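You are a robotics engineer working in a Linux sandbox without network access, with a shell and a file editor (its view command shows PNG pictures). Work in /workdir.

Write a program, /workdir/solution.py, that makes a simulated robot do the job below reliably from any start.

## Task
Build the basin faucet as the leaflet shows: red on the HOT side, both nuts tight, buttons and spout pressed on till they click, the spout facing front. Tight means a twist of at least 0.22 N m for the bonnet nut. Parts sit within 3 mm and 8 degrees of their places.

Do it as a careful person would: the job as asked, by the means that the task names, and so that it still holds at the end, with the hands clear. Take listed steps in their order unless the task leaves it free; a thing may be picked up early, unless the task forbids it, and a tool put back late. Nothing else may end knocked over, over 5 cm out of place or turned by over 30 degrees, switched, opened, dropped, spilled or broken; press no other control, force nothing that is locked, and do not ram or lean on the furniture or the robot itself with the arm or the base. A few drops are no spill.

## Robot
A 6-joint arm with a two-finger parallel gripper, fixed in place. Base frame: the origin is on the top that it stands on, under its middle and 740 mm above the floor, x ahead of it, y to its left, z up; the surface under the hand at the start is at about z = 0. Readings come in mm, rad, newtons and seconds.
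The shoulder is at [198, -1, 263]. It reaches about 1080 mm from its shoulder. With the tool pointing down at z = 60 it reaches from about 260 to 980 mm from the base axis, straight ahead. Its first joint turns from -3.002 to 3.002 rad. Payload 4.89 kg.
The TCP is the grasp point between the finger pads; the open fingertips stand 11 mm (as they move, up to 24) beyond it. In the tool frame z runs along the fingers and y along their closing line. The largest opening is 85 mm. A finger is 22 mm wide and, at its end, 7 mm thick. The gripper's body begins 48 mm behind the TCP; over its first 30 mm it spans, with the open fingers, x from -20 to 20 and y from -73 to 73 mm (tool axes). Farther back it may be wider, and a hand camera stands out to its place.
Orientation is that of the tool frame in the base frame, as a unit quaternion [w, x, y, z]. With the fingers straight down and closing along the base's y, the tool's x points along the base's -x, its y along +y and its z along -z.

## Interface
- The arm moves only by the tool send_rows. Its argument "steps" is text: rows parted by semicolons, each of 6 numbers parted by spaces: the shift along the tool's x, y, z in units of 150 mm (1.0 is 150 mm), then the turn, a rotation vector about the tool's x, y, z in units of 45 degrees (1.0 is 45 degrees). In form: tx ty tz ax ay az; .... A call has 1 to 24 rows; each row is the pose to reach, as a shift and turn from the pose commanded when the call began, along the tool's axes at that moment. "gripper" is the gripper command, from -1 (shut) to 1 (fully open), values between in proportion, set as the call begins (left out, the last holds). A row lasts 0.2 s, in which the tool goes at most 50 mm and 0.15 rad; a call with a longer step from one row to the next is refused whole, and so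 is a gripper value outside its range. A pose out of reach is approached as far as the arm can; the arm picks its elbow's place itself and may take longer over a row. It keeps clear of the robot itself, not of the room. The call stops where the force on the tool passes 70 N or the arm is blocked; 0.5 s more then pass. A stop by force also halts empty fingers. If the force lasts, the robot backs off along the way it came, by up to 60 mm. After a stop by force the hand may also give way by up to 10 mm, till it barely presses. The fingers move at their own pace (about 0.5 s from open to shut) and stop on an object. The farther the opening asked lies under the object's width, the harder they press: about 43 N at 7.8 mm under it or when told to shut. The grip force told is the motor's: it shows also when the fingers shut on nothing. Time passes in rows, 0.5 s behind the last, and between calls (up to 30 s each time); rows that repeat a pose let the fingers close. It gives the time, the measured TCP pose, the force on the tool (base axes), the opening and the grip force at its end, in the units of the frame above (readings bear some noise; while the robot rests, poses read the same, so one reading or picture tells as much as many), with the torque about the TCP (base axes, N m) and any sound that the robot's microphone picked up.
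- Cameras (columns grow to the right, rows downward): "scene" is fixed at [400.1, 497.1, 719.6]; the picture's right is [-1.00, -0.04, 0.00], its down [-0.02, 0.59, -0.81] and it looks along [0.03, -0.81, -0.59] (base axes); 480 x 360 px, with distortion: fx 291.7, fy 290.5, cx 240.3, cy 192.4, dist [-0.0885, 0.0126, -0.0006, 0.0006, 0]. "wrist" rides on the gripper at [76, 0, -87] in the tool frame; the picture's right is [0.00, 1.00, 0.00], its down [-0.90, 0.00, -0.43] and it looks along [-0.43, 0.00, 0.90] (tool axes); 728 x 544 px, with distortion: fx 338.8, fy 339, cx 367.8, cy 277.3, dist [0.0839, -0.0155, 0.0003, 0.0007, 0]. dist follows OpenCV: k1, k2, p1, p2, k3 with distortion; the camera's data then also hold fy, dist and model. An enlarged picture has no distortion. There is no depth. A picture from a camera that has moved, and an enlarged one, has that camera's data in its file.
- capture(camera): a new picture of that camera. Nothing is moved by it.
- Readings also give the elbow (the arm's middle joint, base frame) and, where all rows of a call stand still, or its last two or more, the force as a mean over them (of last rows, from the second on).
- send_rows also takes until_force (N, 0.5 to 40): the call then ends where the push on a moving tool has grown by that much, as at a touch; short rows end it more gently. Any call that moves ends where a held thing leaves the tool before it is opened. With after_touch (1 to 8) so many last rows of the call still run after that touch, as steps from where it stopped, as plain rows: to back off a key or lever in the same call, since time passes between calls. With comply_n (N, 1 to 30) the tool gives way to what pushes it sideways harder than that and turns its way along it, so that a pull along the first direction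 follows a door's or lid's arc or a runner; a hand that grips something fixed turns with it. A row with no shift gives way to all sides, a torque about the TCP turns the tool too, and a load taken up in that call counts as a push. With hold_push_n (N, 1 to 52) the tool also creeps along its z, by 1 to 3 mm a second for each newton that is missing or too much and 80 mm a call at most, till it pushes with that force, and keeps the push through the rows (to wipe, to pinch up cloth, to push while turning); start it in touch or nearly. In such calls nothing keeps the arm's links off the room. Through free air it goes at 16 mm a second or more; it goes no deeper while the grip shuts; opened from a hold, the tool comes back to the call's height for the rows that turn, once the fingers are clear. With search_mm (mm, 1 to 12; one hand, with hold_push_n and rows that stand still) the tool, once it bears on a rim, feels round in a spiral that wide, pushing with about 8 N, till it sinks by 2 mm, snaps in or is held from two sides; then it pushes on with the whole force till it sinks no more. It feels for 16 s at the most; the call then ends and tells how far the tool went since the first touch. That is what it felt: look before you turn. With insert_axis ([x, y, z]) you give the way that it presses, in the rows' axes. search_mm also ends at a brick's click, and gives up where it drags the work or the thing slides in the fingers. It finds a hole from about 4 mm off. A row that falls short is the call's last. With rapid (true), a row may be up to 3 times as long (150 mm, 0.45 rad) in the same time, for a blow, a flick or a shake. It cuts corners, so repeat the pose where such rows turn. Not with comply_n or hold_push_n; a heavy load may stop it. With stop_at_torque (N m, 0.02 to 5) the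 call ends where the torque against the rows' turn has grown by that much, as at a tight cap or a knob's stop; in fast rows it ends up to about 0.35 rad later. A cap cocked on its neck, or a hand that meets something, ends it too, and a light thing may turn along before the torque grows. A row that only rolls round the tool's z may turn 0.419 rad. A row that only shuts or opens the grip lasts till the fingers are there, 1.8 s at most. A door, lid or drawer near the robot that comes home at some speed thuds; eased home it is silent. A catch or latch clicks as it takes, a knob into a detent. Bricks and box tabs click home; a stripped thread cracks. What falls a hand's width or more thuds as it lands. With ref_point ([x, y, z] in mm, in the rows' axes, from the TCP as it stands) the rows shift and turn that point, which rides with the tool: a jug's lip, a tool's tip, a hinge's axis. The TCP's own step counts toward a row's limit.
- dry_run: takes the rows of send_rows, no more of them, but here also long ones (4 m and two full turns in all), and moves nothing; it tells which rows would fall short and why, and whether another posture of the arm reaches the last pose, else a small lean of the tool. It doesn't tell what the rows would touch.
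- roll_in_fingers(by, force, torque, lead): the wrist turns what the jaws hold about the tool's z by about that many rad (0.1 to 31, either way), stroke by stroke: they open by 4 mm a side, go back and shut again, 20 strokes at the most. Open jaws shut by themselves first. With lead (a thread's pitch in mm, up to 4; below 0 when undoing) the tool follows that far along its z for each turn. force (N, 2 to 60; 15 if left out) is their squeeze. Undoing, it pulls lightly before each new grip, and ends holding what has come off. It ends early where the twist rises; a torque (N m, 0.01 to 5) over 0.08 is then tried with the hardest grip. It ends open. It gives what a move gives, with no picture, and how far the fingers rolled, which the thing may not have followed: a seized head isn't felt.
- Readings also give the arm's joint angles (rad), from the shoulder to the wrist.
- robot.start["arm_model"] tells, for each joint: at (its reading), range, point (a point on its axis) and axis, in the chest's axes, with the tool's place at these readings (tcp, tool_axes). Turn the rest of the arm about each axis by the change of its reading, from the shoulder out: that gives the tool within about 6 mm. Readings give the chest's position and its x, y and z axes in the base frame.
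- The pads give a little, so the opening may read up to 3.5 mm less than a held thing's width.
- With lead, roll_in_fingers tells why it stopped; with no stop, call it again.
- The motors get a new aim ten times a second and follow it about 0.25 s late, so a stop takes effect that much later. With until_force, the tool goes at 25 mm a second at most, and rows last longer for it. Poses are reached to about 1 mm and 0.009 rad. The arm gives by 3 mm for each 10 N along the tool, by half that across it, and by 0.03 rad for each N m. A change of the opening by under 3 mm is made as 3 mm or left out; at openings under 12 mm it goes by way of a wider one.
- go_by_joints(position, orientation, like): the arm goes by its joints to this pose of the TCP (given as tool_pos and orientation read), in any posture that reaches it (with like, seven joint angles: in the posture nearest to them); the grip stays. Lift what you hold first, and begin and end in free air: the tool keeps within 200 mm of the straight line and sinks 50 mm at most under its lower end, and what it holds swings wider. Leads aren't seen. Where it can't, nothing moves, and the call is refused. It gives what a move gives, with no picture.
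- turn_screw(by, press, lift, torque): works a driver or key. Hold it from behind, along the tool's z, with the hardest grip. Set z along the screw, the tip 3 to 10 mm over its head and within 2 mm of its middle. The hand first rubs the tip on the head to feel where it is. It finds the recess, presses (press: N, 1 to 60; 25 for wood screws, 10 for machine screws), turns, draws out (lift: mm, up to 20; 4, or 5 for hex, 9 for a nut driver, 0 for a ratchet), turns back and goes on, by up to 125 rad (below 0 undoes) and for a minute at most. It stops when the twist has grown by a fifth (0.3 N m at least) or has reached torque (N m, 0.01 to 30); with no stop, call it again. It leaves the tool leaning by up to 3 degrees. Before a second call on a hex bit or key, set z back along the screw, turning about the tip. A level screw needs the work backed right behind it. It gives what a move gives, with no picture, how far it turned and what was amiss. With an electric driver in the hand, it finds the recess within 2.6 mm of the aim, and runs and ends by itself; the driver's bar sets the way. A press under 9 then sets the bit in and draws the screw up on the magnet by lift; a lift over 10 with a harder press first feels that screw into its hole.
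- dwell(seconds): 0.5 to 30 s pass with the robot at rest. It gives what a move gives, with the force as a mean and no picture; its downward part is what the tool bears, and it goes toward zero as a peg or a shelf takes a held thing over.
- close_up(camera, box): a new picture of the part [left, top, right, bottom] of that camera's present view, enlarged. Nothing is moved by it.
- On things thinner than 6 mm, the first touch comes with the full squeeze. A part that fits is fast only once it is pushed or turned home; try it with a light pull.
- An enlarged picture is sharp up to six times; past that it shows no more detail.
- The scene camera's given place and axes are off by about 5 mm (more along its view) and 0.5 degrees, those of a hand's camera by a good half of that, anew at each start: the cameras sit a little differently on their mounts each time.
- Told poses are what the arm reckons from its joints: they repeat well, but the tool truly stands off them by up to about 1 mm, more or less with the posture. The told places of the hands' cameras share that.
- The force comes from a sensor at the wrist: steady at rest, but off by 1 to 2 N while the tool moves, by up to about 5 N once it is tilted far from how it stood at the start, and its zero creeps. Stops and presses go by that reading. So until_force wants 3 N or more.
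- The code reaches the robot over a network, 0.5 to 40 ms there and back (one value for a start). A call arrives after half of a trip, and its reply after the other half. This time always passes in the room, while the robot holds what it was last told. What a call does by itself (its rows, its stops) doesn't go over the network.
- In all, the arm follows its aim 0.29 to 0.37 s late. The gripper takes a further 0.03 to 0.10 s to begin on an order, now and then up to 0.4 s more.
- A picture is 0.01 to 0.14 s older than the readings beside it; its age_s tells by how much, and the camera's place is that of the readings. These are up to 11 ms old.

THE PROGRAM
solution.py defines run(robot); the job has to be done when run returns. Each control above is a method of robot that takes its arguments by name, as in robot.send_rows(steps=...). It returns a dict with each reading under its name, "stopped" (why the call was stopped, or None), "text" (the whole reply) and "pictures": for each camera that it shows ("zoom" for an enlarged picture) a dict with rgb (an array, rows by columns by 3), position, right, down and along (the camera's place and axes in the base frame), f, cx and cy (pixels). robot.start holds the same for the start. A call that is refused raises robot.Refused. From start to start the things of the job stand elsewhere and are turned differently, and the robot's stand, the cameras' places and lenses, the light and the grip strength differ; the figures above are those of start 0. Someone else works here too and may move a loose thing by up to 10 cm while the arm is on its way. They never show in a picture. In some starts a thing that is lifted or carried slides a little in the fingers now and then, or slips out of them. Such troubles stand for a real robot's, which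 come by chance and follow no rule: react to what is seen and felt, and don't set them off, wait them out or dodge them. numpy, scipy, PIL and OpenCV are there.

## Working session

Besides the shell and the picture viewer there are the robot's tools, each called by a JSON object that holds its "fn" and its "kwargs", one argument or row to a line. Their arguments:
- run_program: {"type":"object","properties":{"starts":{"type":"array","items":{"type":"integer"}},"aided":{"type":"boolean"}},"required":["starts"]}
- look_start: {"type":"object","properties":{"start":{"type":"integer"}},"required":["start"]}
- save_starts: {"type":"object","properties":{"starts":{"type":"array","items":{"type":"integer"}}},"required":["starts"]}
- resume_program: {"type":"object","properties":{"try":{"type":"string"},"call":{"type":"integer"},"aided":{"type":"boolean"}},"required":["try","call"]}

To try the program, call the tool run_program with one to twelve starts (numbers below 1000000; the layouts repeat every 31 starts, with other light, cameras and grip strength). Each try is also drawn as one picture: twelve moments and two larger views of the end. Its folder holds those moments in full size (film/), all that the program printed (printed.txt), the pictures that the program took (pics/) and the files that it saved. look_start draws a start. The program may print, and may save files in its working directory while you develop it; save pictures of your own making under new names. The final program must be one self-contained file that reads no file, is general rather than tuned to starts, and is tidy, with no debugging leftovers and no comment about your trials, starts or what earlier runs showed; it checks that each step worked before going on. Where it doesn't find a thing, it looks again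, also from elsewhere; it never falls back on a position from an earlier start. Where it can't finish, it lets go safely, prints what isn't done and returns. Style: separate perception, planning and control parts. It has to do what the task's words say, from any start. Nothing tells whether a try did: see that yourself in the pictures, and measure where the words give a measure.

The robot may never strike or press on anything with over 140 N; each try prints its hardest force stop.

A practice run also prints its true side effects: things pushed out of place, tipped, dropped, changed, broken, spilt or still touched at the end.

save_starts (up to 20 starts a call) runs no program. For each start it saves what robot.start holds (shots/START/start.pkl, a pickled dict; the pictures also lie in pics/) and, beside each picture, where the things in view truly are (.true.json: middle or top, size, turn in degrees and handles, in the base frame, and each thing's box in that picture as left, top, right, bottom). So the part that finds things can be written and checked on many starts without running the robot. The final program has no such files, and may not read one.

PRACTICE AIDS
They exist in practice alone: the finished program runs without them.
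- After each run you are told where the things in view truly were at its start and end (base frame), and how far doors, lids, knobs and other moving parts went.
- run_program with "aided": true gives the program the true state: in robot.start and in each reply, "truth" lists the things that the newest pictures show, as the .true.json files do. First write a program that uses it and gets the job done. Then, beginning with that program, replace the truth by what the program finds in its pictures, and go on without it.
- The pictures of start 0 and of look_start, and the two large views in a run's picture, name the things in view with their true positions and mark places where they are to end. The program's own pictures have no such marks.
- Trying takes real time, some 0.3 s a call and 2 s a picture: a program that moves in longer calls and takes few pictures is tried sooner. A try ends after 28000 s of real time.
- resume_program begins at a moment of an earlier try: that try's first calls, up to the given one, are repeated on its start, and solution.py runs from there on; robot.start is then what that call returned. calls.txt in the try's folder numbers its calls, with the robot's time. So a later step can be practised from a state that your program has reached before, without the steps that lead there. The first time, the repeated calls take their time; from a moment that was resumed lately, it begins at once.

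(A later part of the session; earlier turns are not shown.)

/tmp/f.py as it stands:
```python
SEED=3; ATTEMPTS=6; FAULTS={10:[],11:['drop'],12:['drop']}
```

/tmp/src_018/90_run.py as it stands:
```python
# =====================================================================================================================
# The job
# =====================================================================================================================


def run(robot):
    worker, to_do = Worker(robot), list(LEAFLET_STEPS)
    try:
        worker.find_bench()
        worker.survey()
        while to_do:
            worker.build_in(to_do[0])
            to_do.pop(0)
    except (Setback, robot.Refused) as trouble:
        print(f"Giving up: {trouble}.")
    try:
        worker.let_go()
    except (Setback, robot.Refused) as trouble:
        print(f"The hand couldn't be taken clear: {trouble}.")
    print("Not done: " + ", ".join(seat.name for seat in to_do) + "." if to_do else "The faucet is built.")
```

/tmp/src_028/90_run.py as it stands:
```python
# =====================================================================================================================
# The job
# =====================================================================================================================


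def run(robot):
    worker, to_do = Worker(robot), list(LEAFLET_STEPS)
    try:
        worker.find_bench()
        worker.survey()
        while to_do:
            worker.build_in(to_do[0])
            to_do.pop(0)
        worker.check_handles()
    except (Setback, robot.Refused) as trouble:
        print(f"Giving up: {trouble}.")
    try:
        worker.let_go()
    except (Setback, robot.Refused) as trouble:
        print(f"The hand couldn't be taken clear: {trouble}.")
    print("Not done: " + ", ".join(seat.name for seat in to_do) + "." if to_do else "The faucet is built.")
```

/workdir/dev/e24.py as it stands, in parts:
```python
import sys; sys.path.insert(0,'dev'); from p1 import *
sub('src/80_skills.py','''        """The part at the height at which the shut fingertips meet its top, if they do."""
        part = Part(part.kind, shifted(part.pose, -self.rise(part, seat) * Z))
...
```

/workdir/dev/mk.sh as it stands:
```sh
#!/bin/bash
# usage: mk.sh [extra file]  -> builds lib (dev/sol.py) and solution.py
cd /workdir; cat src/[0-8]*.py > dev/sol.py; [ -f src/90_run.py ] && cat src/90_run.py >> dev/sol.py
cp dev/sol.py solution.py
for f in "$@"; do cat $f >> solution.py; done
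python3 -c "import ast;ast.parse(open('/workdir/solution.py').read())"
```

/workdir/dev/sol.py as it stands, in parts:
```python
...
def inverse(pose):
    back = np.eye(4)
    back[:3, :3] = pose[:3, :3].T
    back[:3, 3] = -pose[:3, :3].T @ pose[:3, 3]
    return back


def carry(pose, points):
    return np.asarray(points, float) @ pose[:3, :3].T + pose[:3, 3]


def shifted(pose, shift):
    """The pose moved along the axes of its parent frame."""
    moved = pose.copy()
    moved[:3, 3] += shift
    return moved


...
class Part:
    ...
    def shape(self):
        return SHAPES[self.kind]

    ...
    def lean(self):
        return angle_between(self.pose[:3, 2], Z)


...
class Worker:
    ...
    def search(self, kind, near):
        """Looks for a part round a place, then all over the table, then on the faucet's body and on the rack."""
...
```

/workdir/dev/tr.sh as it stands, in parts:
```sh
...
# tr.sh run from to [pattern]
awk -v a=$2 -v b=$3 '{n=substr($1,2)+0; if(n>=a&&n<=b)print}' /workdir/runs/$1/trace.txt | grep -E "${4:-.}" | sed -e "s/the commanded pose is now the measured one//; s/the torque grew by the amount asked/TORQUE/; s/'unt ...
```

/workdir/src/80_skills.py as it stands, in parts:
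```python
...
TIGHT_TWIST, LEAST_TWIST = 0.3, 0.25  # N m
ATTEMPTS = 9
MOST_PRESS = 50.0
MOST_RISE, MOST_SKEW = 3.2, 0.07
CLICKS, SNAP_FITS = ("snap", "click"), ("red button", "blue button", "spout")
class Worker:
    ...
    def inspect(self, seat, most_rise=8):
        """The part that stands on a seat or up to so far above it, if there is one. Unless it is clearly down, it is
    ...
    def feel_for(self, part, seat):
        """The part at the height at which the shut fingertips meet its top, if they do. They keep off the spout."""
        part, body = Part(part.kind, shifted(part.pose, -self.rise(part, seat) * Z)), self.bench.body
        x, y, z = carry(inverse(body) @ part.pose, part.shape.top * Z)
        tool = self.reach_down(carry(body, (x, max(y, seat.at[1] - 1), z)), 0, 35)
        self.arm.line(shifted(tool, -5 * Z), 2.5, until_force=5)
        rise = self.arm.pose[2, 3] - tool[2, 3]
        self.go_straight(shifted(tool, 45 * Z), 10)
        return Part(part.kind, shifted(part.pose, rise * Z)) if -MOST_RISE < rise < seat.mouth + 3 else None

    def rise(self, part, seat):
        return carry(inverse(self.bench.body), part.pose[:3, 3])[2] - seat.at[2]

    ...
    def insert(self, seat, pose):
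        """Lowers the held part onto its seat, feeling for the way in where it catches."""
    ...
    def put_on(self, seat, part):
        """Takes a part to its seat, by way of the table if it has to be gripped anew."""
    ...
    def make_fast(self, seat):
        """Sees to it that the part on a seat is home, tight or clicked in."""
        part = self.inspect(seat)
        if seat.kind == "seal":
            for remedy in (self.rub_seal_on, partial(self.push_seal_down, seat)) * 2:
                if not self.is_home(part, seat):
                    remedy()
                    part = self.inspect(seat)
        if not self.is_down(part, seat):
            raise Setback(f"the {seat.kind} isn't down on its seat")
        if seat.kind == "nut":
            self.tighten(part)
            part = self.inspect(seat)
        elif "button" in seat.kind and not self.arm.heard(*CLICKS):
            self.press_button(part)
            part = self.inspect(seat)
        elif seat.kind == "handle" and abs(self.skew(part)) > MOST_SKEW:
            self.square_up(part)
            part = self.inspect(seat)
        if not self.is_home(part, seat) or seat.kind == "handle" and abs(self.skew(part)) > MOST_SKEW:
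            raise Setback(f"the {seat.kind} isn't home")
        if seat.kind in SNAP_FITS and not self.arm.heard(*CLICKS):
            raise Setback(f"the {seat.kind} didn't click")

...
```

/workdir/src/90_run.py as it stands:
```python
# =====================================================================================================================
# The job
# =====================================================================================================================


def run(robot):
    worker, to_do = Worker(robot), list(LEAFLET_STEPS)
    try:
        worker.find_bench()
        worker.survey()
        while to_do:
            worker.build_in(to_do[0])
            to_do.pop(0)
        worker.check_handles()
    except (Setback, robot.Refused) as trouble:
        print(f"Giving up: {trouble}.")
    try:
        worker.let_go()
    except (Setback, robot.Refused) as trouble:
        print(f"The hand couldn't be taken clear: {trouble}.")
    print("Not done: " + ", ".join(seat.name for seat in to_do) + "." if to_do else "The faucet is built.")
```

```bash
cd /workdir; tail -42 runs/046_start159/trace.txt | sed -e "s/the commanded pose is now the measured one//; s/   */ /g" | cut -c1-200; for r in runs/046_*; do echo $r $(grep "inspect lift rod" $r/trace.txt | tail -1 | cut -d'>' -f2); done
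```

```text
[502 834s] check_load -> True (6.3s)
[503 841s] send 2 [ -0.5 -8.6 262.5] j6 -2.295 F [-0.6, 0.3, -0.8] Mz -0.02 w 16.0 g 42.8 
[503 841s] bring spout -> Placing(c0.3 o34 seat1 [ 0. -6. 59.]) (6.7s)
[504 847s] send 24 {'until_force': 5} [ -0.1 -8.7 178.5] j6 -2.295 F [-0.1, -0.2, 0.8] Mz 0.01 w 16.0 g 42.7 stopped in row 24: touch
[505 848s] send 12 {'until_force': 12} [ -0.3 -8.6 178.4] j6 -2.295 F [-0.6, 0.5, 1.5] Mz 0.0 w 16.0 g 43.0 stopped in row 4: touch
[506 850s] send 13 {'until_force': 20} [ -0.4 -8.4 178.4] j6 -2.295 F [-0.4, 0.1, 1.9] Mz -0.03 w 16.0 g 42.3 stopped in row 6: touch
[507 852s] send 15 {'until_force': 30} [ 0.6 -9.5 176.1] j6 -2.293 F [-2.5, 2.3, -0.2] Mz 0.01 w 16.0 g 43.0 heard: snap | stopped in row 8: touch
[508 853s] send 1 {'gripper': -0.2} [ 0.7 -9.6 176. ] j6 -2.293 F [0.1, 0.0, 0.3] Mz -0.01 w 34.0 g 0.0 
[510 854s] part_on_axis -> spout@[ 0. -6.2 58.8] lean0.2 q0.54 
[510 854s] inspect spout -> spout@[ 0. -6.2 58.8] lean0.2 q0.54 
[510 854s] build_in spout -> None (20.2s)
[512 858s] part_on_rack -> rod@[-233.1 76. 3.9] lean2.7 q0.62 
[512 858s] bench rod[-230 77]0.56
[513 858s] pinpoint -> rod@[-232.9 75.6 3.9] lean2.7 q0.52 
[517 865s] fit_freely -> rod@[-232.4 75.4 5.3] lean2.4 q0.48 
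[517 865s] grasps rod@[-232.4 75.4 5.3] lean2.4 q0.56 lift rod -> [Grasp(c3.2 o31 w13 fit1 tilt0 [ 0. -0. 119.63]), Grasp(c3.2 o31 w13 fit1 tilt0 [ 0. 0. 119.63]), Grasp(c3.2 o31 w13 fit1 tilt0 [ 0. -
[520 868s] pinpoint -> rod@[-232.5 75.4 5.3] lean2.4 q0.49 
[521 869s] send 2 [-226.1 79.5 172.8] j6 0.187 F [0.2, 0.2, 0.1] Mz 0.0 w 31.2 g 0.0 
[522 872s] send 11 {'until_force': 6} [-227.9 77.9 124.5] j6 0.188 F [-0.8, -0.1, 0.4] Mz -0.01 w 31.2 g 0.0 
[523 873s] send 1 {'gripper': -1.0} [-227.9 77.9 124.6] j6 0.188 F [-0.6, -0.4, 1.0] Mz 0.0 w 12.8 g 42.8 
[524 873s] fit_in_hand -> rod@[-232.6 75.3 5.3] lean2.3 q0.50 
[524 873s] fit_slipped -> rod@[-242.7 86. 10.3] lean10.4 q0.60 
[524 873s] check_load 3.50 -> True 
[527 880s] fit_in_hand -> rod@[ 0.6 18.7 145.5] lean0.4 q0.86 
[527 880s] fit_slipped -> rod@[ 0.6 18.8 145.2] lean0.3 q0.86 
[527 880s] check_load -> True 
[528 882s] send 2 [ -0.3 19. 264.9] j6 0.812 F [-0.6, 0.1, -0.8] Mz 0.0 w 12.8 g 42.4 
[528 882s] bring lift rod -> Placing(c2.7 o31 seat1 [-0. 18. 28.]) 
[529 887s] send 24 {'until_force': 5} [ 0.1 19. 171.1] j6 0.81 F [-0.3, 0.5, 0.4] Mz -0.01 w 12.8 g 42.8 
[530 889s] send 8 {'until_force': 5} [ -0.3 19. 148.9] j6 0.81 F [0.1, 0.1, 1.0] Mz -0.01 w 12.8 g 43.5 stopped in row 8: touch
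[531 890s] send 2 [ -0.4 19.2 152. ] j6 0.81 F [-0.4, 0.8, -0.3] Mz -0.02 w 12.8 g 42.8 
[532 891s] send 2 [ -2.4 19.1 151.6] j6 0.817 F [-2.9, -0.4, 0.3] Mz -0.01 w 12.8 g 42.6 
[533 892s] send 3 {'until_force': 5} [ -3. 18.9 148.7] j6 0.817 F [-0.5, 0.0, 0.2] Mz -0.01 w 12.8 g 43.0 stopped in row 3: touch
[534 893s] send 1 {'gripper': -0.27} [ -3. 18.9 148.7] j6 0.817 F [-0.1, 0.0, -0.1] Mz -0.01 w 31.2 g 0.1 
[541 905s] inspect lift rod -> rod@[ 0.8 17.5 30.3] lean4.5 q0.49 
[541 905s] build_in lift rod -> None (5.3s)
[543 909s] part_on_axis -> handle@[-51.8 -0.4 84.7] lean0.2 q0.51 
[543 909s] inspect handle on the HOT side -> handle@[-51.8 -0.4 84.7] lean0.2 q0.51 
[543 909s] skew handle@[-51.8 -0.4 84.7] lean0.2 q0.51 -> -0.01 
[545 914s] part_on_axis -> handle@[52.6 0.3 84.9] lean0.1 q0.49 
[545 914s] inspect handle on the COLD side -> handle@[52.6 0.3 84.9] lean0.1 q0.49 
[545 914s] skew handle@[52.6 0.3 84.9] lean0.1 q0.49 -> -0.00 
runs/046_start150 rod@[-0.5 17.9 29.1] lean2.1 q0.54
runs/046_start151 rod@[ 0.3 18. 28.5] lean1.5 q0.59
runs/046_start152 rod@[ 0.6 17.9 29.1] lean2.5 q0.55
runs/046_start153 rod@[ 0.5 18. 29.6] lean2.3 q0.60
runs/046_start154 rod@[-0.4 17.9 27.5] lean1.5 q0.54
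runs/046_start155 rod@[ 0.5 18. 27.1] lean1.8 q0.60
runs/046_start156 rod@[ 0.5 18. 29.6] lean2.1 q0.59
runs/046_start157 rod@[-0.7 18. 29.2] lean3.3 q0.52
runs/046_start158 rod@[ 0.5 18.1 28.6] lean2.1 q0.59
runs/046_start159 rod@[ 0.8 17.5 30.3] lean4.5 q0.49
runs/046_start160 rod@[-0.5 18.1 29.1] lean2.1 q0.54
runs/046_start161 rod@[-0.5 17.8 29.1] lean2.2 q0.52
```

View /workdir/runs/046_start159/film.png

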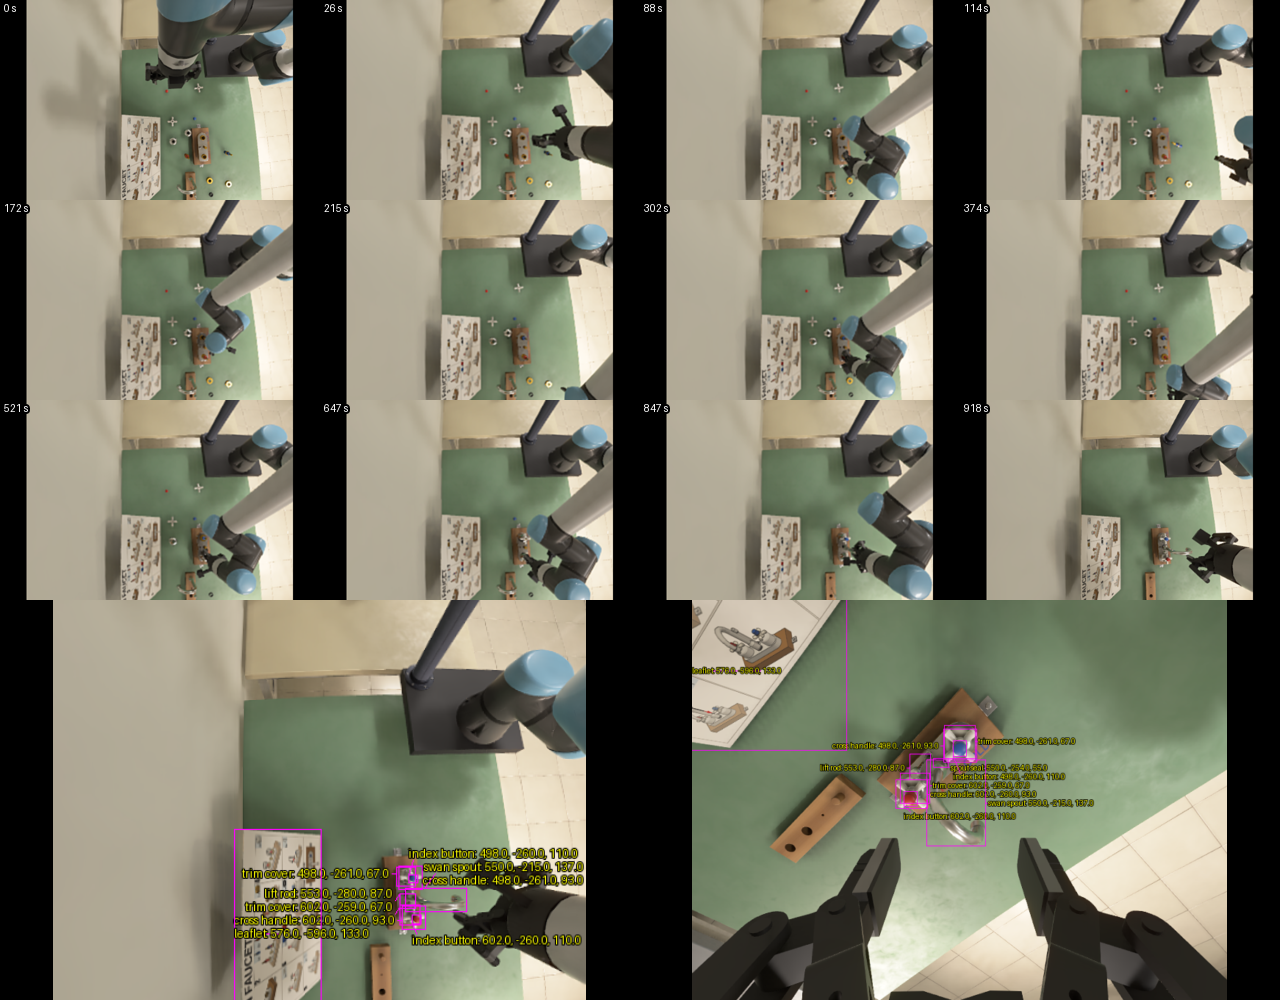

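```bash
cd /workdir; cat > dev/t31.py <<'EOF'
import re,glob,numpy as np
for f in sorted(glob.glob('runs/*/trace.txt')):
    L=open(f).read().split('\n'); last=None
    for l in L:
        m=re.search(r"'ft rod', \(([-\d.]+), ([-\d.]+)\), ([-\d.]+), (\d+), ([-\d.]+)",l)
        if m and 'truth' in l: last=tuple(map(float,m.groups()))
        m=re.search(r"inspect lift rod -> rod@\[(.*?)\] lean([\d.]+) q([\d.]+)",l)
        if m and last and abs(last[0])<10: print(f[5:18],'seen lean',m.group(2),'q',m.group(3),'true',last,'off',round(np.hypot(last[0],last[1]-18),1))
EOF
python3 dev/t31.py | sort -k4 -n | tail -60; cat dev/x_rod.py | head -40
```

```text
028_start25/t seen lean 0.3 q 0.47 true (-1.6, 19.1, 28.0, 1.0, 18.0) off 1.9
018_start26/t seen lean 0.4 q 0.49 true (-2.3, 15.3, 27.0, 4.0, -55.0) off 3.5
031_start76/t seen lean 1.3 q 0.57 true (1.0, 18.7, 28.0, 1.0, -59.0) off 1.2
029_start7/tr seen lean 1.8 q 0.59 true (0.3, 17.2, 28.0, 1.0, 149.0) off 0.9
031_start62/t seen lean 1.8 q 0.59 true (-1.7, 18.5, 28.0, 1.0, 120.0) off 1.8
031_start65/t seen lean 1.8 q 0.58 true (-1.2, 18.3, 28.0, 2.0, 135.0) off 1.2
031_start75/t seen lean 1.8 q 0.57 true (2.1, 18.2, 28.0, 1.0, -59.0) off 2.1
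029_start7/tr seen lean 1.9 q 0.59 true (-2.7, 18.2, 28.0, 2.0, 150.0) off 2.7
044_start140/ seen lean 2.0 q 0.55 true (2.0, 16.7, 28.0, 2.0, 93.0) off 2.4
031_start68/t seen lean 2.1 q 0.58 true (-2.1, 18.3, 28.0, 1.0, 135.0) off 2.1
031_start88/t seen lean 2.2 q 0.57 true (-2.0, 18.8, 28.0, 2.0, 135.0) off 2.2
031_start90/t seen lean 2.3 q 0.57 true (-1.3, 19.2, 28.0, 2.0, -167.0) off 1.8
031_start66/t seen lean 2.4 q 0.58 true (0.8, 17.9, 28.0, 2.0, -46.0) off 0.8
031_start77/t seen lean 2.4 q 0.51 true (1.9, 18.8, 28.0, 2.0, -45.0) off 2.1
031_start78/t seen lean 2.4 q 0.60 true (-1.5, 17.7, 28.0, 2.0, -135.0) off 1.5
045_start141/ seen lean 2.5 q 0.57 true (2.4, 17.6, 28.0, 2.0, -101.0) off 2.4
044_start145/ seen lean 2.8 q 0.58 true (1.4, 17.2, 28.0, 3.0, -121.0) off 1.6
018_start26/t seen lean 3.3 q 0.55 true (-0.4, 19.3, 28.0, 1.0, -58.0) off 1.4
018_start26/t seen lean 3.9 q 0.35 true (-2.2, 25.4, 199.0, 52.0, 74.0) off 7.7
045_start146/ seen lean 3.9 q 0.52 true (0.3, 15.4, 28.0, 4.0, -66.0) off 2.6
028_start25/t seen lean 4.0 q 0.50 true (1.2, 20.5, 28.0, 4.0, 11.0) off 2.8
029_start7/tr seen lean 4.0 q 0.53 true (-2.7, 16.2, 28.0, 4.0, 149.0) off 3.2
018_start2/tr seen lean 4.1 q 0.58 true (0.5, 20.5, 28.0, 4.0, 135.0) off 2.5
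018_start27/t seen lean 4.1 q 0.62 true (1.8, 20.0, 27.0, 4.0, 30.0) off 2.7
028_start28/t seen lean 4.1 q 0.50 true (-2.2, 21.1, 28.0, 5.0, -179.0) off 3.8
029_start7/tr seen lean 4.2 q 0.51 true (-1.7, 16.2, 28.0, 4.0, 150.0) off 2.5
029_start7/tr seen lean 4.3 q 0.52 true (-2.7, 16.2, 28.0, 4.0, 147.0) off 3.2
029_start7/tr seen lean 4.3 q 0.56 true (-3.7, 17.2, 27.0, 4.0, 150.0) off 3.8
018_start4/tr seen lean 4.5 q 0.50 true (-3.6, 20.7, 27.0, 5.0, 148.0) off 4.5
029_start7/tr seen lean 4.5 q 0.56 true (0.3, 21.2, 28.0, 4.0, 150.0) off 3.2
029_start7/tr seen lean 4.6 q 0.53 true (-2.7, 21.2, 27.0, 5.0, 149.0) off 4.2
029_start7/tr seen lean 5.4 q 0.51 true (-3.7, 21.2, 27.0, 5.0, 150.0) off 4.9

def _truth(w,name):
    r=w.arm.robot.capture(camera='wrist')
    t=[x for x in r['truth'] if x['name']==name]
    return (_b(t[0]['centre']),t[0]['tilt'],t[0]['foot_top_z']) if t else None
def _run(robot):
    w=Worker(robot); w.find_bench(); w.survey(); seat=LEAFLET_STEPS[-1]; part=None; arm=w.arm
    for ax,d in ((1,0),(1,2.5),(1,-2.5),(0,2.5),(0,-2.5),(1,3.5),(1,-3.5),(1,2),(0,0)):
        w.take(part or w.find('rod'),seat); pl=w.bring(seat)
        w.lower(pl.pose,5,-3)
        if d: w.go_straight(shifted(arm.aim,d*unit(arm.aim[:3,ax]*[1,1,0])))
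        w.insert(seat,pl.pose); w.release(pl.opening)
        out=[_truth(w,'lift rod')]
        for k in range(3): robot.dwell(seconds=20); out.append(_truth(w,'lift rod'))
        _p('RES',ax,d,out)
        part=w.inspect(seat)
    _p('RES',_d(w.feel_for(part,seat)),_truth(w,'lift rod'))
```

```bash
cd /workdir; grep -n -E "SETBACK|drag |drag_clear|fit_freely|grasps blue|search|fit_propped" runs/046_start151/trace.txt | sed -e "s/   */ /g" | cut -c1-220 | head -50
```

```text
31:[44 88s] grasps blue cartridge@[-191.8 166.8 -0.2] lean0.0 q0.63 blue cartridge on the COLD side -> [Grasp(c0.3 o35 w17 fit1 tilt0 [ 0. 0. 55.54]), Grasp(c0.4 o35 w17 fit1 tilt0 [ 0. 0. 55.54]), Grasp(c0.4 o35 w17 fit
40:[53 104s] SETBACK the arm stopped on its way (stopped in row 16: the held thing left the tool; the commanded pose is now the measured one)
47:[64 124s] search blue cartridge [ 610.27 -242.18 186.9 ] -> None (2.7s)
50:[72 145s] fit_freely -> blue cartridge@[-24.4 59.8 9.2] lean81.5 q0.80 
51:[72 145s] grasps blue cartridge@[-24.4 59.8 9.2] lean81.5 q0.55 blue cartridge on the COLD side -> [] (2.0s)
52:[72 145s] drag blue cartridge@[-24.4 59.8 9.2] lean81.5 q0.28 -> [, [ 0.87 -0.5 0. ]] 
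55:[76 160s] drag_clear blue cartridge@[-24.4 59.8 9.2] lean81.5 q0.28 -> None 
56:[76 160s] SETBACK there was no room to take the blue cartridge
65:[95 206s] fit_freely -> blue cartridge@[-22.4 60.5 18.2] lean100.4 q0.81 
66:[95 206s] grasps blue cartridge@[-22.4 60.5 18.2] lean100.4 q0.40 blue cartridge on the COLD side -> [] 
67:[95 206s] drag blue cartridge@[-22.4 60.5 18.2] lean100.4 q0.20 -> [, [ 0.97 -0.26 0. ]] 
69:[98 218s] drag_clear blue cartridge@[-22.4 60.5 18.2] lean100.4 q0.20 -> None 
70:[98 218s] SETBACK there was no room to take the blue cartridge
78:[115 255s] fit_freely -> blue cartridge@[-17.8 60. 9.5] lean82.1 q0.76 
79:[115 255s] grasps blue cartridge@[-17.8 60. 9.5] lean82.1 q0.37 blue cartridge on the COLD side -> [] (1.8s)
80:[115 255s] drag blue cartridge@[-17.8 60. 9.5] lean82.1 q0.19 -> [, [ 0.87 -0.5 0. ]] 
83:[119 271s] drag_clear blue cartridge@[-17.8 60. 9.5] lean82.1 q0.19 -> None 
84:[119 271s] SETBACK there was no room to take the blue cartridge
92:[136 305s] fit_freely -> blue cartridge@[-14.4 63.1 14.7] lean85.2 q0.19 
93:[136 305s] fit_freely -> blue cartridge@[-0. 60.7 -6.9] lean47.2 q0.32 
94:[136 305s] fit_freely -> blue cartridge@[11.7 63.7 9.5] lean81.7 q0.85 
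95:[136 305s] fit_freely -> blue cartridge@[11.7 63.7 9.5] lean81.7 q0.85 
96:[136 305s] fit_propped -> blue cartridge@[11.7 63.7 9.5] lean81.7 q0.85 (5.0s)
97:[136 305s] grasps blue cartridge@[11.7 63.7 9.5] lean81.7 q0.17 blue cartridge on the COLD side -> [] (2.1s)
98:[136 305s] drag blue cartridge@[11.7 63.7 9.5] lean81.7 q0.08 -> [, [0.97 0.26 0. ]] 
101:[140 325s] drag_clear blue cartridge@[11.7 63.7 9.5] lean81.7 q0.08 -> None 
102:[140 325s] SETBACK there was no room to take the blue cartridge
109:[151 344s] search blue cartridge [ 610.07 -242.58 186.8 ] -> None (2.4s)
112:[158 359s] fit_freely -> blue cartridge@[24.7 76.3 9.4] lean81.5 q0.82 
113:[158 359s] grasps blue cartridge@[24.7 76.3 9.4] lean81.5 q0.57 blue cartridge on the COLD side -> [] (1.7s)
114:[158 359s] drag blue cartridge@[24.7 76.3 9.4] lean81.5 q0.29 -> [, [0.87 0.5 0. ]] 
116:[161 372s] drag_clear blue cartridge@[24.7 76.3 9.4] lean81.5 q0.29 -> None 
117:[161 372s] SETBACK there was no room to take the blue cartridge
125:[177 399s] fit_freely -> blue cartridge@[12.2 75.7 -3.7] lean0.0 q0.17 
126:[177 399s] fit_freely -> blue cartridge@[13.8 72.8 -3.3] lean47.1 q0.28 
127:[177 399s] fit_freely -> blue cartridge@[24.9 76.2 9.2] lean81.8 q0.85 
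128:[177 399s] fit_freely -> blue cartridge@[24.9 76.2 9.2] lean81.8 q0.85 
129:[177 399s] fit_propped -> blue cartridge@[24.9 76.2 9.2] lean81.8 q0.85 (4.4s)
130:[177 399s] grasps blue cartridge@[24.9 76.2 9.2] lean81.8 q0.32 blue cartridge on the COLD side -> [Grasp(c104.8 o23 w18 fit0 tilt108 [-8.27 0. 18.26])] (1.9s)
146:[199 444s] fit_freely -> blue cartridge@[ 159.7 -201. 9.8] lean81.4 q0.80 
147:[199 444s] grasps blue cartridge@[ 159.7 -201. 9.8] lean81.4 q0.54 blue cartridge on the COLD side -> [Grasp(c18.7 o26 w8 fit0 tilt36 [30.44 -0. 65.8 ]), Grasp(c18.7 o26 w8 fit0 tilt36 [-30.44 -0. 65.8 ]), Grasp(c18.
162:[215 474s] grasps blue cartridge@[ 160.6 -199.7 0.3] lean0.0 q0.66 blue cartridge on the COLD side -> [Grasp(c0.3 o35 w17 fit1 tilt0 [ 0. 0. 55.54]), Grasp(c0.3 o35 w17 fit1 tilt0 [ 0. -0. 55.54]), Grasp(c0.3 o35 w17
405:[460 804s] SETBACK the arm stopped on its way (stopped in row 6: the held thing left the tool; the commanded pose is now the measured one)
434:[491 860s] search cover [ 536.77 -168.78 133.5 ] -> None 
483:[535 927s] fit_freely -> handle@[ 14.8 -171.8 1.2] lean0.0 q0.72 
523:[568 981s] send 3 {'hold_push_n': 12, 'search_mm': 2} [-52.5 0.9 130.7] j6 -0.599 F [-1.2, 0.1, 1.2] Mz 0.0 w 17.6 g 47.5 the tool went since the first touch: [0.3, 1.3, 0.3] | stopped in row 3: it sank and bears aga
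538:[581 996s] grasps blue button@[322.5 67.4 0.1] lean0.0 q0.85 blue button on the COLD side -> [Grasp(c1.4 o36 w18 fit1 tilt0 [ 0. 0. 27.51]), Grasp(c1.4 o36 w18 fit1 tilt0 [ 0. 0. 27.51]), Grasp(c1.4 o36 w18 fit1 tilt
565:[610 1034s] fit_freely -> seal@[-168.2 -180. 1.2] lean0.0 q0.93 
599:[647 1106s] fit_freely -> spout@[-78.8 104.1 21.9] lean2.9 q0.55 (1.7s)
615:[662 1164s] send 3 {'hold_push_n': 12, 'search_mm': 2} [ 0.6 -10.7 178.5] j6 1.716 F [-1.0, 0.9, 1.4] Mz 0.01 w 15.9 g 47.5 the tool went since the first touch: [-1.4, -1.1, -18.2] | stopped in row 3: it sank and bea
```

```bash
cd /workdir; cat > dev/e25.py <<'EOF'
import sys; sys.path.insert(0,'dev'); from p1 import *
f='src/80_skills.py'
sub(f,'''        part, body = Part(part.kind, shifted(part.pose, -self.rise(part, seat) * Z)), self.bench.body
        x, y, z = carry(inverse(body) @ part.pose, part.shape.top * Z)
''','''        body, down = self.bench.body, shifted(part.pose, -self.rise(part, seat) * Z)
        x, y, z = carry(inverse(body) @ down, part.shape.top * Z)
''')
sub(f,'''        return Part(part.kind, shifted(part.pose, rise * Z)) if -MOST_RISE < rise < seat.mouth + 3 else None''',
'''        return replace(part, pose=shifted(down, rise * Z)) if -MOST_RISE < rise < seat.mouth + 3 else None''')
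sub(f,'''                    remedy()
                    part = self.inspect(seat)
''','''                    remedy()
                    part = self.inspect(seat)
        elif seat.kind == "rod":
            for _ in range(3):
                if part is not None and part.score > 0.45 and part.lean > MOST_LEAN:
                    self.put_on(seat, part)
                    part = self.inspect(seat)
''')
sub(f,'MOST_RISE, MOST_SKEW = 3.2, 0.07','MOST_RISE, MOST_SKEW, MOST_LEAN = 3.2, 0.07, 0.062')
sub(f,'ATTEMPTS = 9','ATTEMPTS = 12')
EOF
python3 dev/e25.py; cat dev/x_resume.py; grep -n "" runs/046_start159/calls.txt | sed -n 535,548p | cut -c1-120
```

```text
def _run(robot):
    """RUN, N (a picture call of that run), STEPS"""
    e=next(e for e in _pk.load(open(f'/workdir/runs/{RUN}/log.pkl','rb')) if e['n']==N)
    now={k:v for k,v in robot.start.items() if k not in('pictures','arm_model')}
    robot.start=_pk.load(open(f"/workdir/shots/{RUN.split('start')[1]}/start.pkl",'rb'))
    w=Worker(robot); arm=w.arm
    r=robot.dwell(seconds=0.5); arm.note(r); arm.aim=arm.pose; arm.adopt_offset(e['tool'][:3,3]-arm.pose[:3,3]); _p('offset',arm.offset)
    w.camera.mount=e['mount']; w.camera.table_colour=e['table']
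    b=e['bench']; B=w.bench=Bench(b['body']); B.rack=b['rack']; B.leaflet=b['leaflet']
    B.loose=[Part(*p) for p in b['loose']]; B.fitted=[Part(*p) for p in b['fitted']]
    try:
        for i in STEPS: w.build_in(LEAFLET_STEPS[i])
    except Setback as e: print('FAILED',e)
    w.let_go()
535:535 894.5 s send_rows
536:536 897.2 s send_rows
537:537 897.3 s close_up
538:538 901.3 s send_rows
539:539 901.3 s close_up
540:540 905.4 s send_rows
541:541 905.4 s close_up
542:542 909.2 s send_rows
543:543 909.2 s close_up
544:544 913.9 s send_rows
545:545 913.9 s close_up
546:546 916.4 s send_rows
547:547 918.3 s send_rows
```

{"fn": "save_starts", "kwargs": {
  "starts": [159]
}}

```text
shots/159: start.pkl, pics/000_scene.true.json, pics/000_wrist.true.json
```

```bash
cd /workdir; sed -i 's/for i in STEPS: w.build_in(LEAFLET_STEPS\[i\])/for i in STEPS: (w.build_in if i>=0 else w.make_fast)(LEAFLET_STEPS[abs(i)])/' dev/x_resume.py; echo "RUN='046_start159'; N=541; STEPS=[-12]" > /tmp/f.py; dev/mk.sh dev/dbg.py /tmp/f.py dev/x_resume.py
```

```text
(no output)
```

{"fn": "resume_program", "kwargs": {
  "try": "046_start159",
  "call": 541,
  "aided": true
}}

```text
start 159: the program ran to its end; ended at 969 s after 34 calls; force stops 0; side effects: none; picture: runs/048_start159/film.png
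truly, at the start (base frame, mm): valve cartridge middle [601.0, -350.0, 37.0], turned 47.0 degrees; trim cover middle [513.0, -423.0, 17.0], turned 150.0 degrees; cross handle middle [398.0, -419.0, 9.0], turned 87.0 degrees; valve cartridge middle [603.0, -106.0, 37.0], turned -141.0 degrees; trim cover middle [469.0, -334.0, 17.0], turned 37.0 degrees; cross handle middle [195.0, -240.0, 9.0], turned -84.0 degrees; spout seal middle [847.0, -213.0, 5.0], turned -27.0 degrees; lift rod middle [781.0, -336.0, 63.0], turned 179.0 degrees; bonnet nut middle [760.0, -219.0, 7.0], turned 28.0 degrees; index button middle [208.0, -442.0, 8.0], turned 130.0 degrees; bonnet nut middle [793.0, -103.0, 7.0], turned -2.0 degrees; index button middle [388.0, -282.0, 8.0], turned -8.0 degrees; swan spout middle [726.0, -376.0, 98.0], turned -2.0 degrees; leaflet middle [576.0, -596.0, 133.0], turned 178.0 degrees
truly, at the end (base frame, mm): trim cover middle [498.0, -261.0, 67.0], turned 143.0 degrees; cross handle middle [602.0, -260.0, 93.0], turned 90.0 degrees; trim cover middle [602.0, -259.0, 67.0], turned 72.0 degrees; cross handle middle [498.0, -261.0, 93.0], turned -90.0 degrees; spout seal middle [550.0, -254.0, 55.0], turned 1.0 degrees; lift rod middle [552.0, -279.0, 87.0], turned -60.0 degrees; index button middle [602.0, -260.0, 110.0], turned 177.0 degrees; index button middle [498.0, -260.0, 110.0], turned 7.0 degrees; swan spout middle [550.0, -215.0, 137.0], turned -180.0 degrees; leaflet middle [576.0, -596.0, 133.0], turned 178.0 degrees; valve rack middle [807.0, -337.0, 22.0], turned 179.0 degrees
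```

```bash
cd /workdir; dev/mk.sh; python3 -m pyflakes solution.py 2>&1 | head; cat > dev/unused.py <<'EOF'
import ast,re,collections
s=open('/workdir/solution.py').read(); t=ast.parse(s)
names=collections.Counter(re.findall(r'[A-Za-z_]\w*',s))
defs=set()
for n in ast.walk(t):
    if isinstance(n,(ast.FunctionDef,ast.ClassDef)): defs.add(n.name)
    if isinstance(n,ast.Name) and isinstance(n.ctx,ast.Store): defs.add(n.id)
    if isinstance(n,ast.Attribute) and isinstance(n.ctx,ast.Store): defs.add(n.attr)
    if isinstance(n,(ast.Import,ast.ImportFrom)):
        for a in n.names: defs.add(a.asname or a.name)
print('unused:',sorted(d for d in defs if names[d]<2))
for n in ast.walk(t):
    if isinstance(n,ast.FunctionDef):
        loads={x.id for x in ast.walk(n) if isinstance(x,ast.Name) and isinstance(x.ctx,ast.Load)}
        st={x.id for x in ast.walk(n) if isinstance(x,ast.Name) and isinstance(x.ctx,ast.Store)}|{a.arg for a in n.args.args}
        u=st-loads-{'_','self'}
        if u: print(n.name,u)
print('long:',sum(len(l)>120 for l in s.split('\n')), max(map(len,s.split('\n'))))
EOF
python3 dev/unused.py; awk 'length>120{print FILENAME": "FNR": "$0}' src/*.py
```

```text
python3.13: No module named pyflakes
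unused: ['FINE_SCALE']
outline {'eye'}
find {'row'}
long: 34 131
src/10_shapes.py: 196:     return Shape(Turned((0, 9, "any"), (4.3, 9), (4.3, 1.1, None, CREASE), (5.4, 0, colour, CREASE), (9, 0, None, CREASE),
src/10_shapes.py: 245:                           (19, 31, "white"), (15.1, 33.2), (10.5, 34), (9, 34, "any", CREASE), (9, 33.5, "dark"), (0, 33.5))),
src/10_shapes.py: 276:     """The hand as boxes in the tool frame, each as its lowest and highest corner: pads, other finger links, the rest."""
src/20_view.py: 105:         green = colours[(colours[:, 0] + colours[:, 1] < -0.16) & (colours[:, 0] < 0) & (np.abs(colours[:, 1] + 0.25) < 0.25)]
src/20_view.py: 125:             "rubber": np.maximum(neutral, 0.4) * ramp(light, 0.0, -0.4) * ramp(warm, 0.6, 0.4) * ramp(np.abs(cool), 0.55, 0.35),
src/25_fit.py: 28:     columns, rows = np.clip(window.project(carry(pose, shape.skin[0])).round().astype(int), 0, np.array(outside.shape[::-1]) - 1).T
src/30_overhead.py: 7:     ("wood", np.vstack([lattice(np.arange(-95, 96, 19), [-45, 38, 45], [28]), lattice([-97, -89, 89, 97], [-30, 0, 30], [28])])),
src/30_overhead.py: 10:     ("table", np.vstack([lattice(np.arange(-90, 91, 30), [-72, 72], [10]), lattice([-128, 128], [-45, -28, 28, 45], [10])])),
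src/30_overhead.py: 126:     found = overhead.find(RACK_PATTERN, np.radians(np.arange(0, 180, 3)), off_body & overhead.near("wood", RACK_TOP, 18, 0.6))
src/40_parts.py: 169:         brights = [cv2.GaussianBlur(0.4 + (window.materials["white"] - 0.4) * window.clear, (0, 0), blur) for window in windows]
src/40_parts.py: 254:     return Part(part.kind, pose, np.sqrt(score * slide(view.window(part.middle, shape.radius + 10, 2.5), shape, pose, 1)[0]))
src/40_parts.py: 282:     rings = [[carry(overturned.pose, radius * level(angle)) for angle in np.arange(0, 6.2, 0.2)] for radius in (5.1, 7.5)]
src/45_bench.py: 91:         self.loose = distinct([part for part in self.loose if not has_gone(view, part)] + found + parts_in(view, SHAPES, inside))
src/45_bench.py: 110:             found = [part_on_rack(views, kind, rack) for kind in RACKED if all(part.kind != kind for part in self.fitted)]
src/45_bench.py: 122:         return next((other for other in self.fitted if other.kind == part.kind and gap(other.pose, part.pose) < 10), None)
src/50_kinematics.py: 61:                 min(from_post[:-2].min() - POST_DISTANCE, from_post[-2:].min() - POST_RADIUS - 30, corners[5, 0] - POST_AT[0]))
src/50_kinematics.py: 75:         return self.pose(tool[:3, 3], tool[:3, 2], np.clip(self.roll(tool), 0.01 - self.most_roll, self.most_roll - 0.01))
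src/55_planning.py: 35:             outside = np.array([np.maximum(a - along[near], along[near] - b) for along, a, b in zip((x, y, z), low, high)])
src/55_planning.py: 36:             apart.append((np.linalg.norm(np.maximum(outside, 0), axis=0) + np.minimum(outside.max(0), 0)).min(initial=far)
src/55_planning.py: 54:         others = self.points[np.linalg.norm(np.cross(self.points - eye, unit(part.middle - eye)), axis=1) < part.shape.radius + 5]
src/55_planning.py: 57:         return float(((aside < 3.5 ** 2) & (along > 0) & (along < np.linalg.norm(points - eye, axis=1) - 8)).any(0).mean())
src/55_planning.py: 122:         return [pose @ rigid(turn=spin * Z) for spin in np.radians(np.arange(0, 90 if self.spins is QUARTERS else 1, 6))]
src/55_planning.py: 126:     return [Seat(f"{kind.format(colour)} on the {side} side", kind.format(colour), (BOSS_X[colour], 0, height), **details)
src/55_planning.py: 245:         cost, opening = min(((self.space.crowding(way, width + 2 * margin) + 2 * (1 - margin / 9) ** 2, width + 2 * margin)
src/55_planning.py: 247:                              if all(own.room(pose, width + 2 * margin).min() > 0.1 for pose in way)), default=(np.inf, 0))
src/55_planning.py: 249:             cost += self.space.crowding(self.above(outer) + ([] if depth_under_plate(part) else self.above(tool)), opening)
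src/55_planning.py: 269:         return spots[np.argmax(4 * free - np.linalg.norm(spots - near, axis=1) - 5 * np.maximum(np.abs(out - 540) - 110, 0))]
src/55_planning.py: 290:         return grasp.can_fit and self.best_of(grasp, seat.poses(self.bench.body, seat.rest)) or self.on_table(grasp, near)
src/55_planning.py: 295:         wanted = [self.kinematics.pose(point + height * Z, -Z, roll) for roll in (self.roll, *np.arange(-2.8, 2.81, 0.4))]
src/55_planning.py: 300:             options.append((self.awkwardness(tool, 60) + 5 * self.space.hidden(part, eye) + 5 * max(0, aslant - 0.4), tool))
src/55_planning.py: 303:             if not chosen or cost < TOO_CROWDED and all(angle_between(tool[:3, 0], other[:3, 0]) > 0.9 for other in chosen):
src/55_planning.py: 308:         """The poses with the lowest part of the fingertips at a point from which they can push down, the handiest first."""
src/55_planning.py: 366:             costs = cost + np.tile([self.space.crowding([shifted(tool, -THREAD_LENGTH * Z)], opening) for tool in tools], 2)
src/70_arm.py: 65:         shift, turn = (off - np.clip(off, -most, most) for off, most in ((shift, 0.7 * AIM_STEP), (turn, 0.7 * AIM_TURN)))
```

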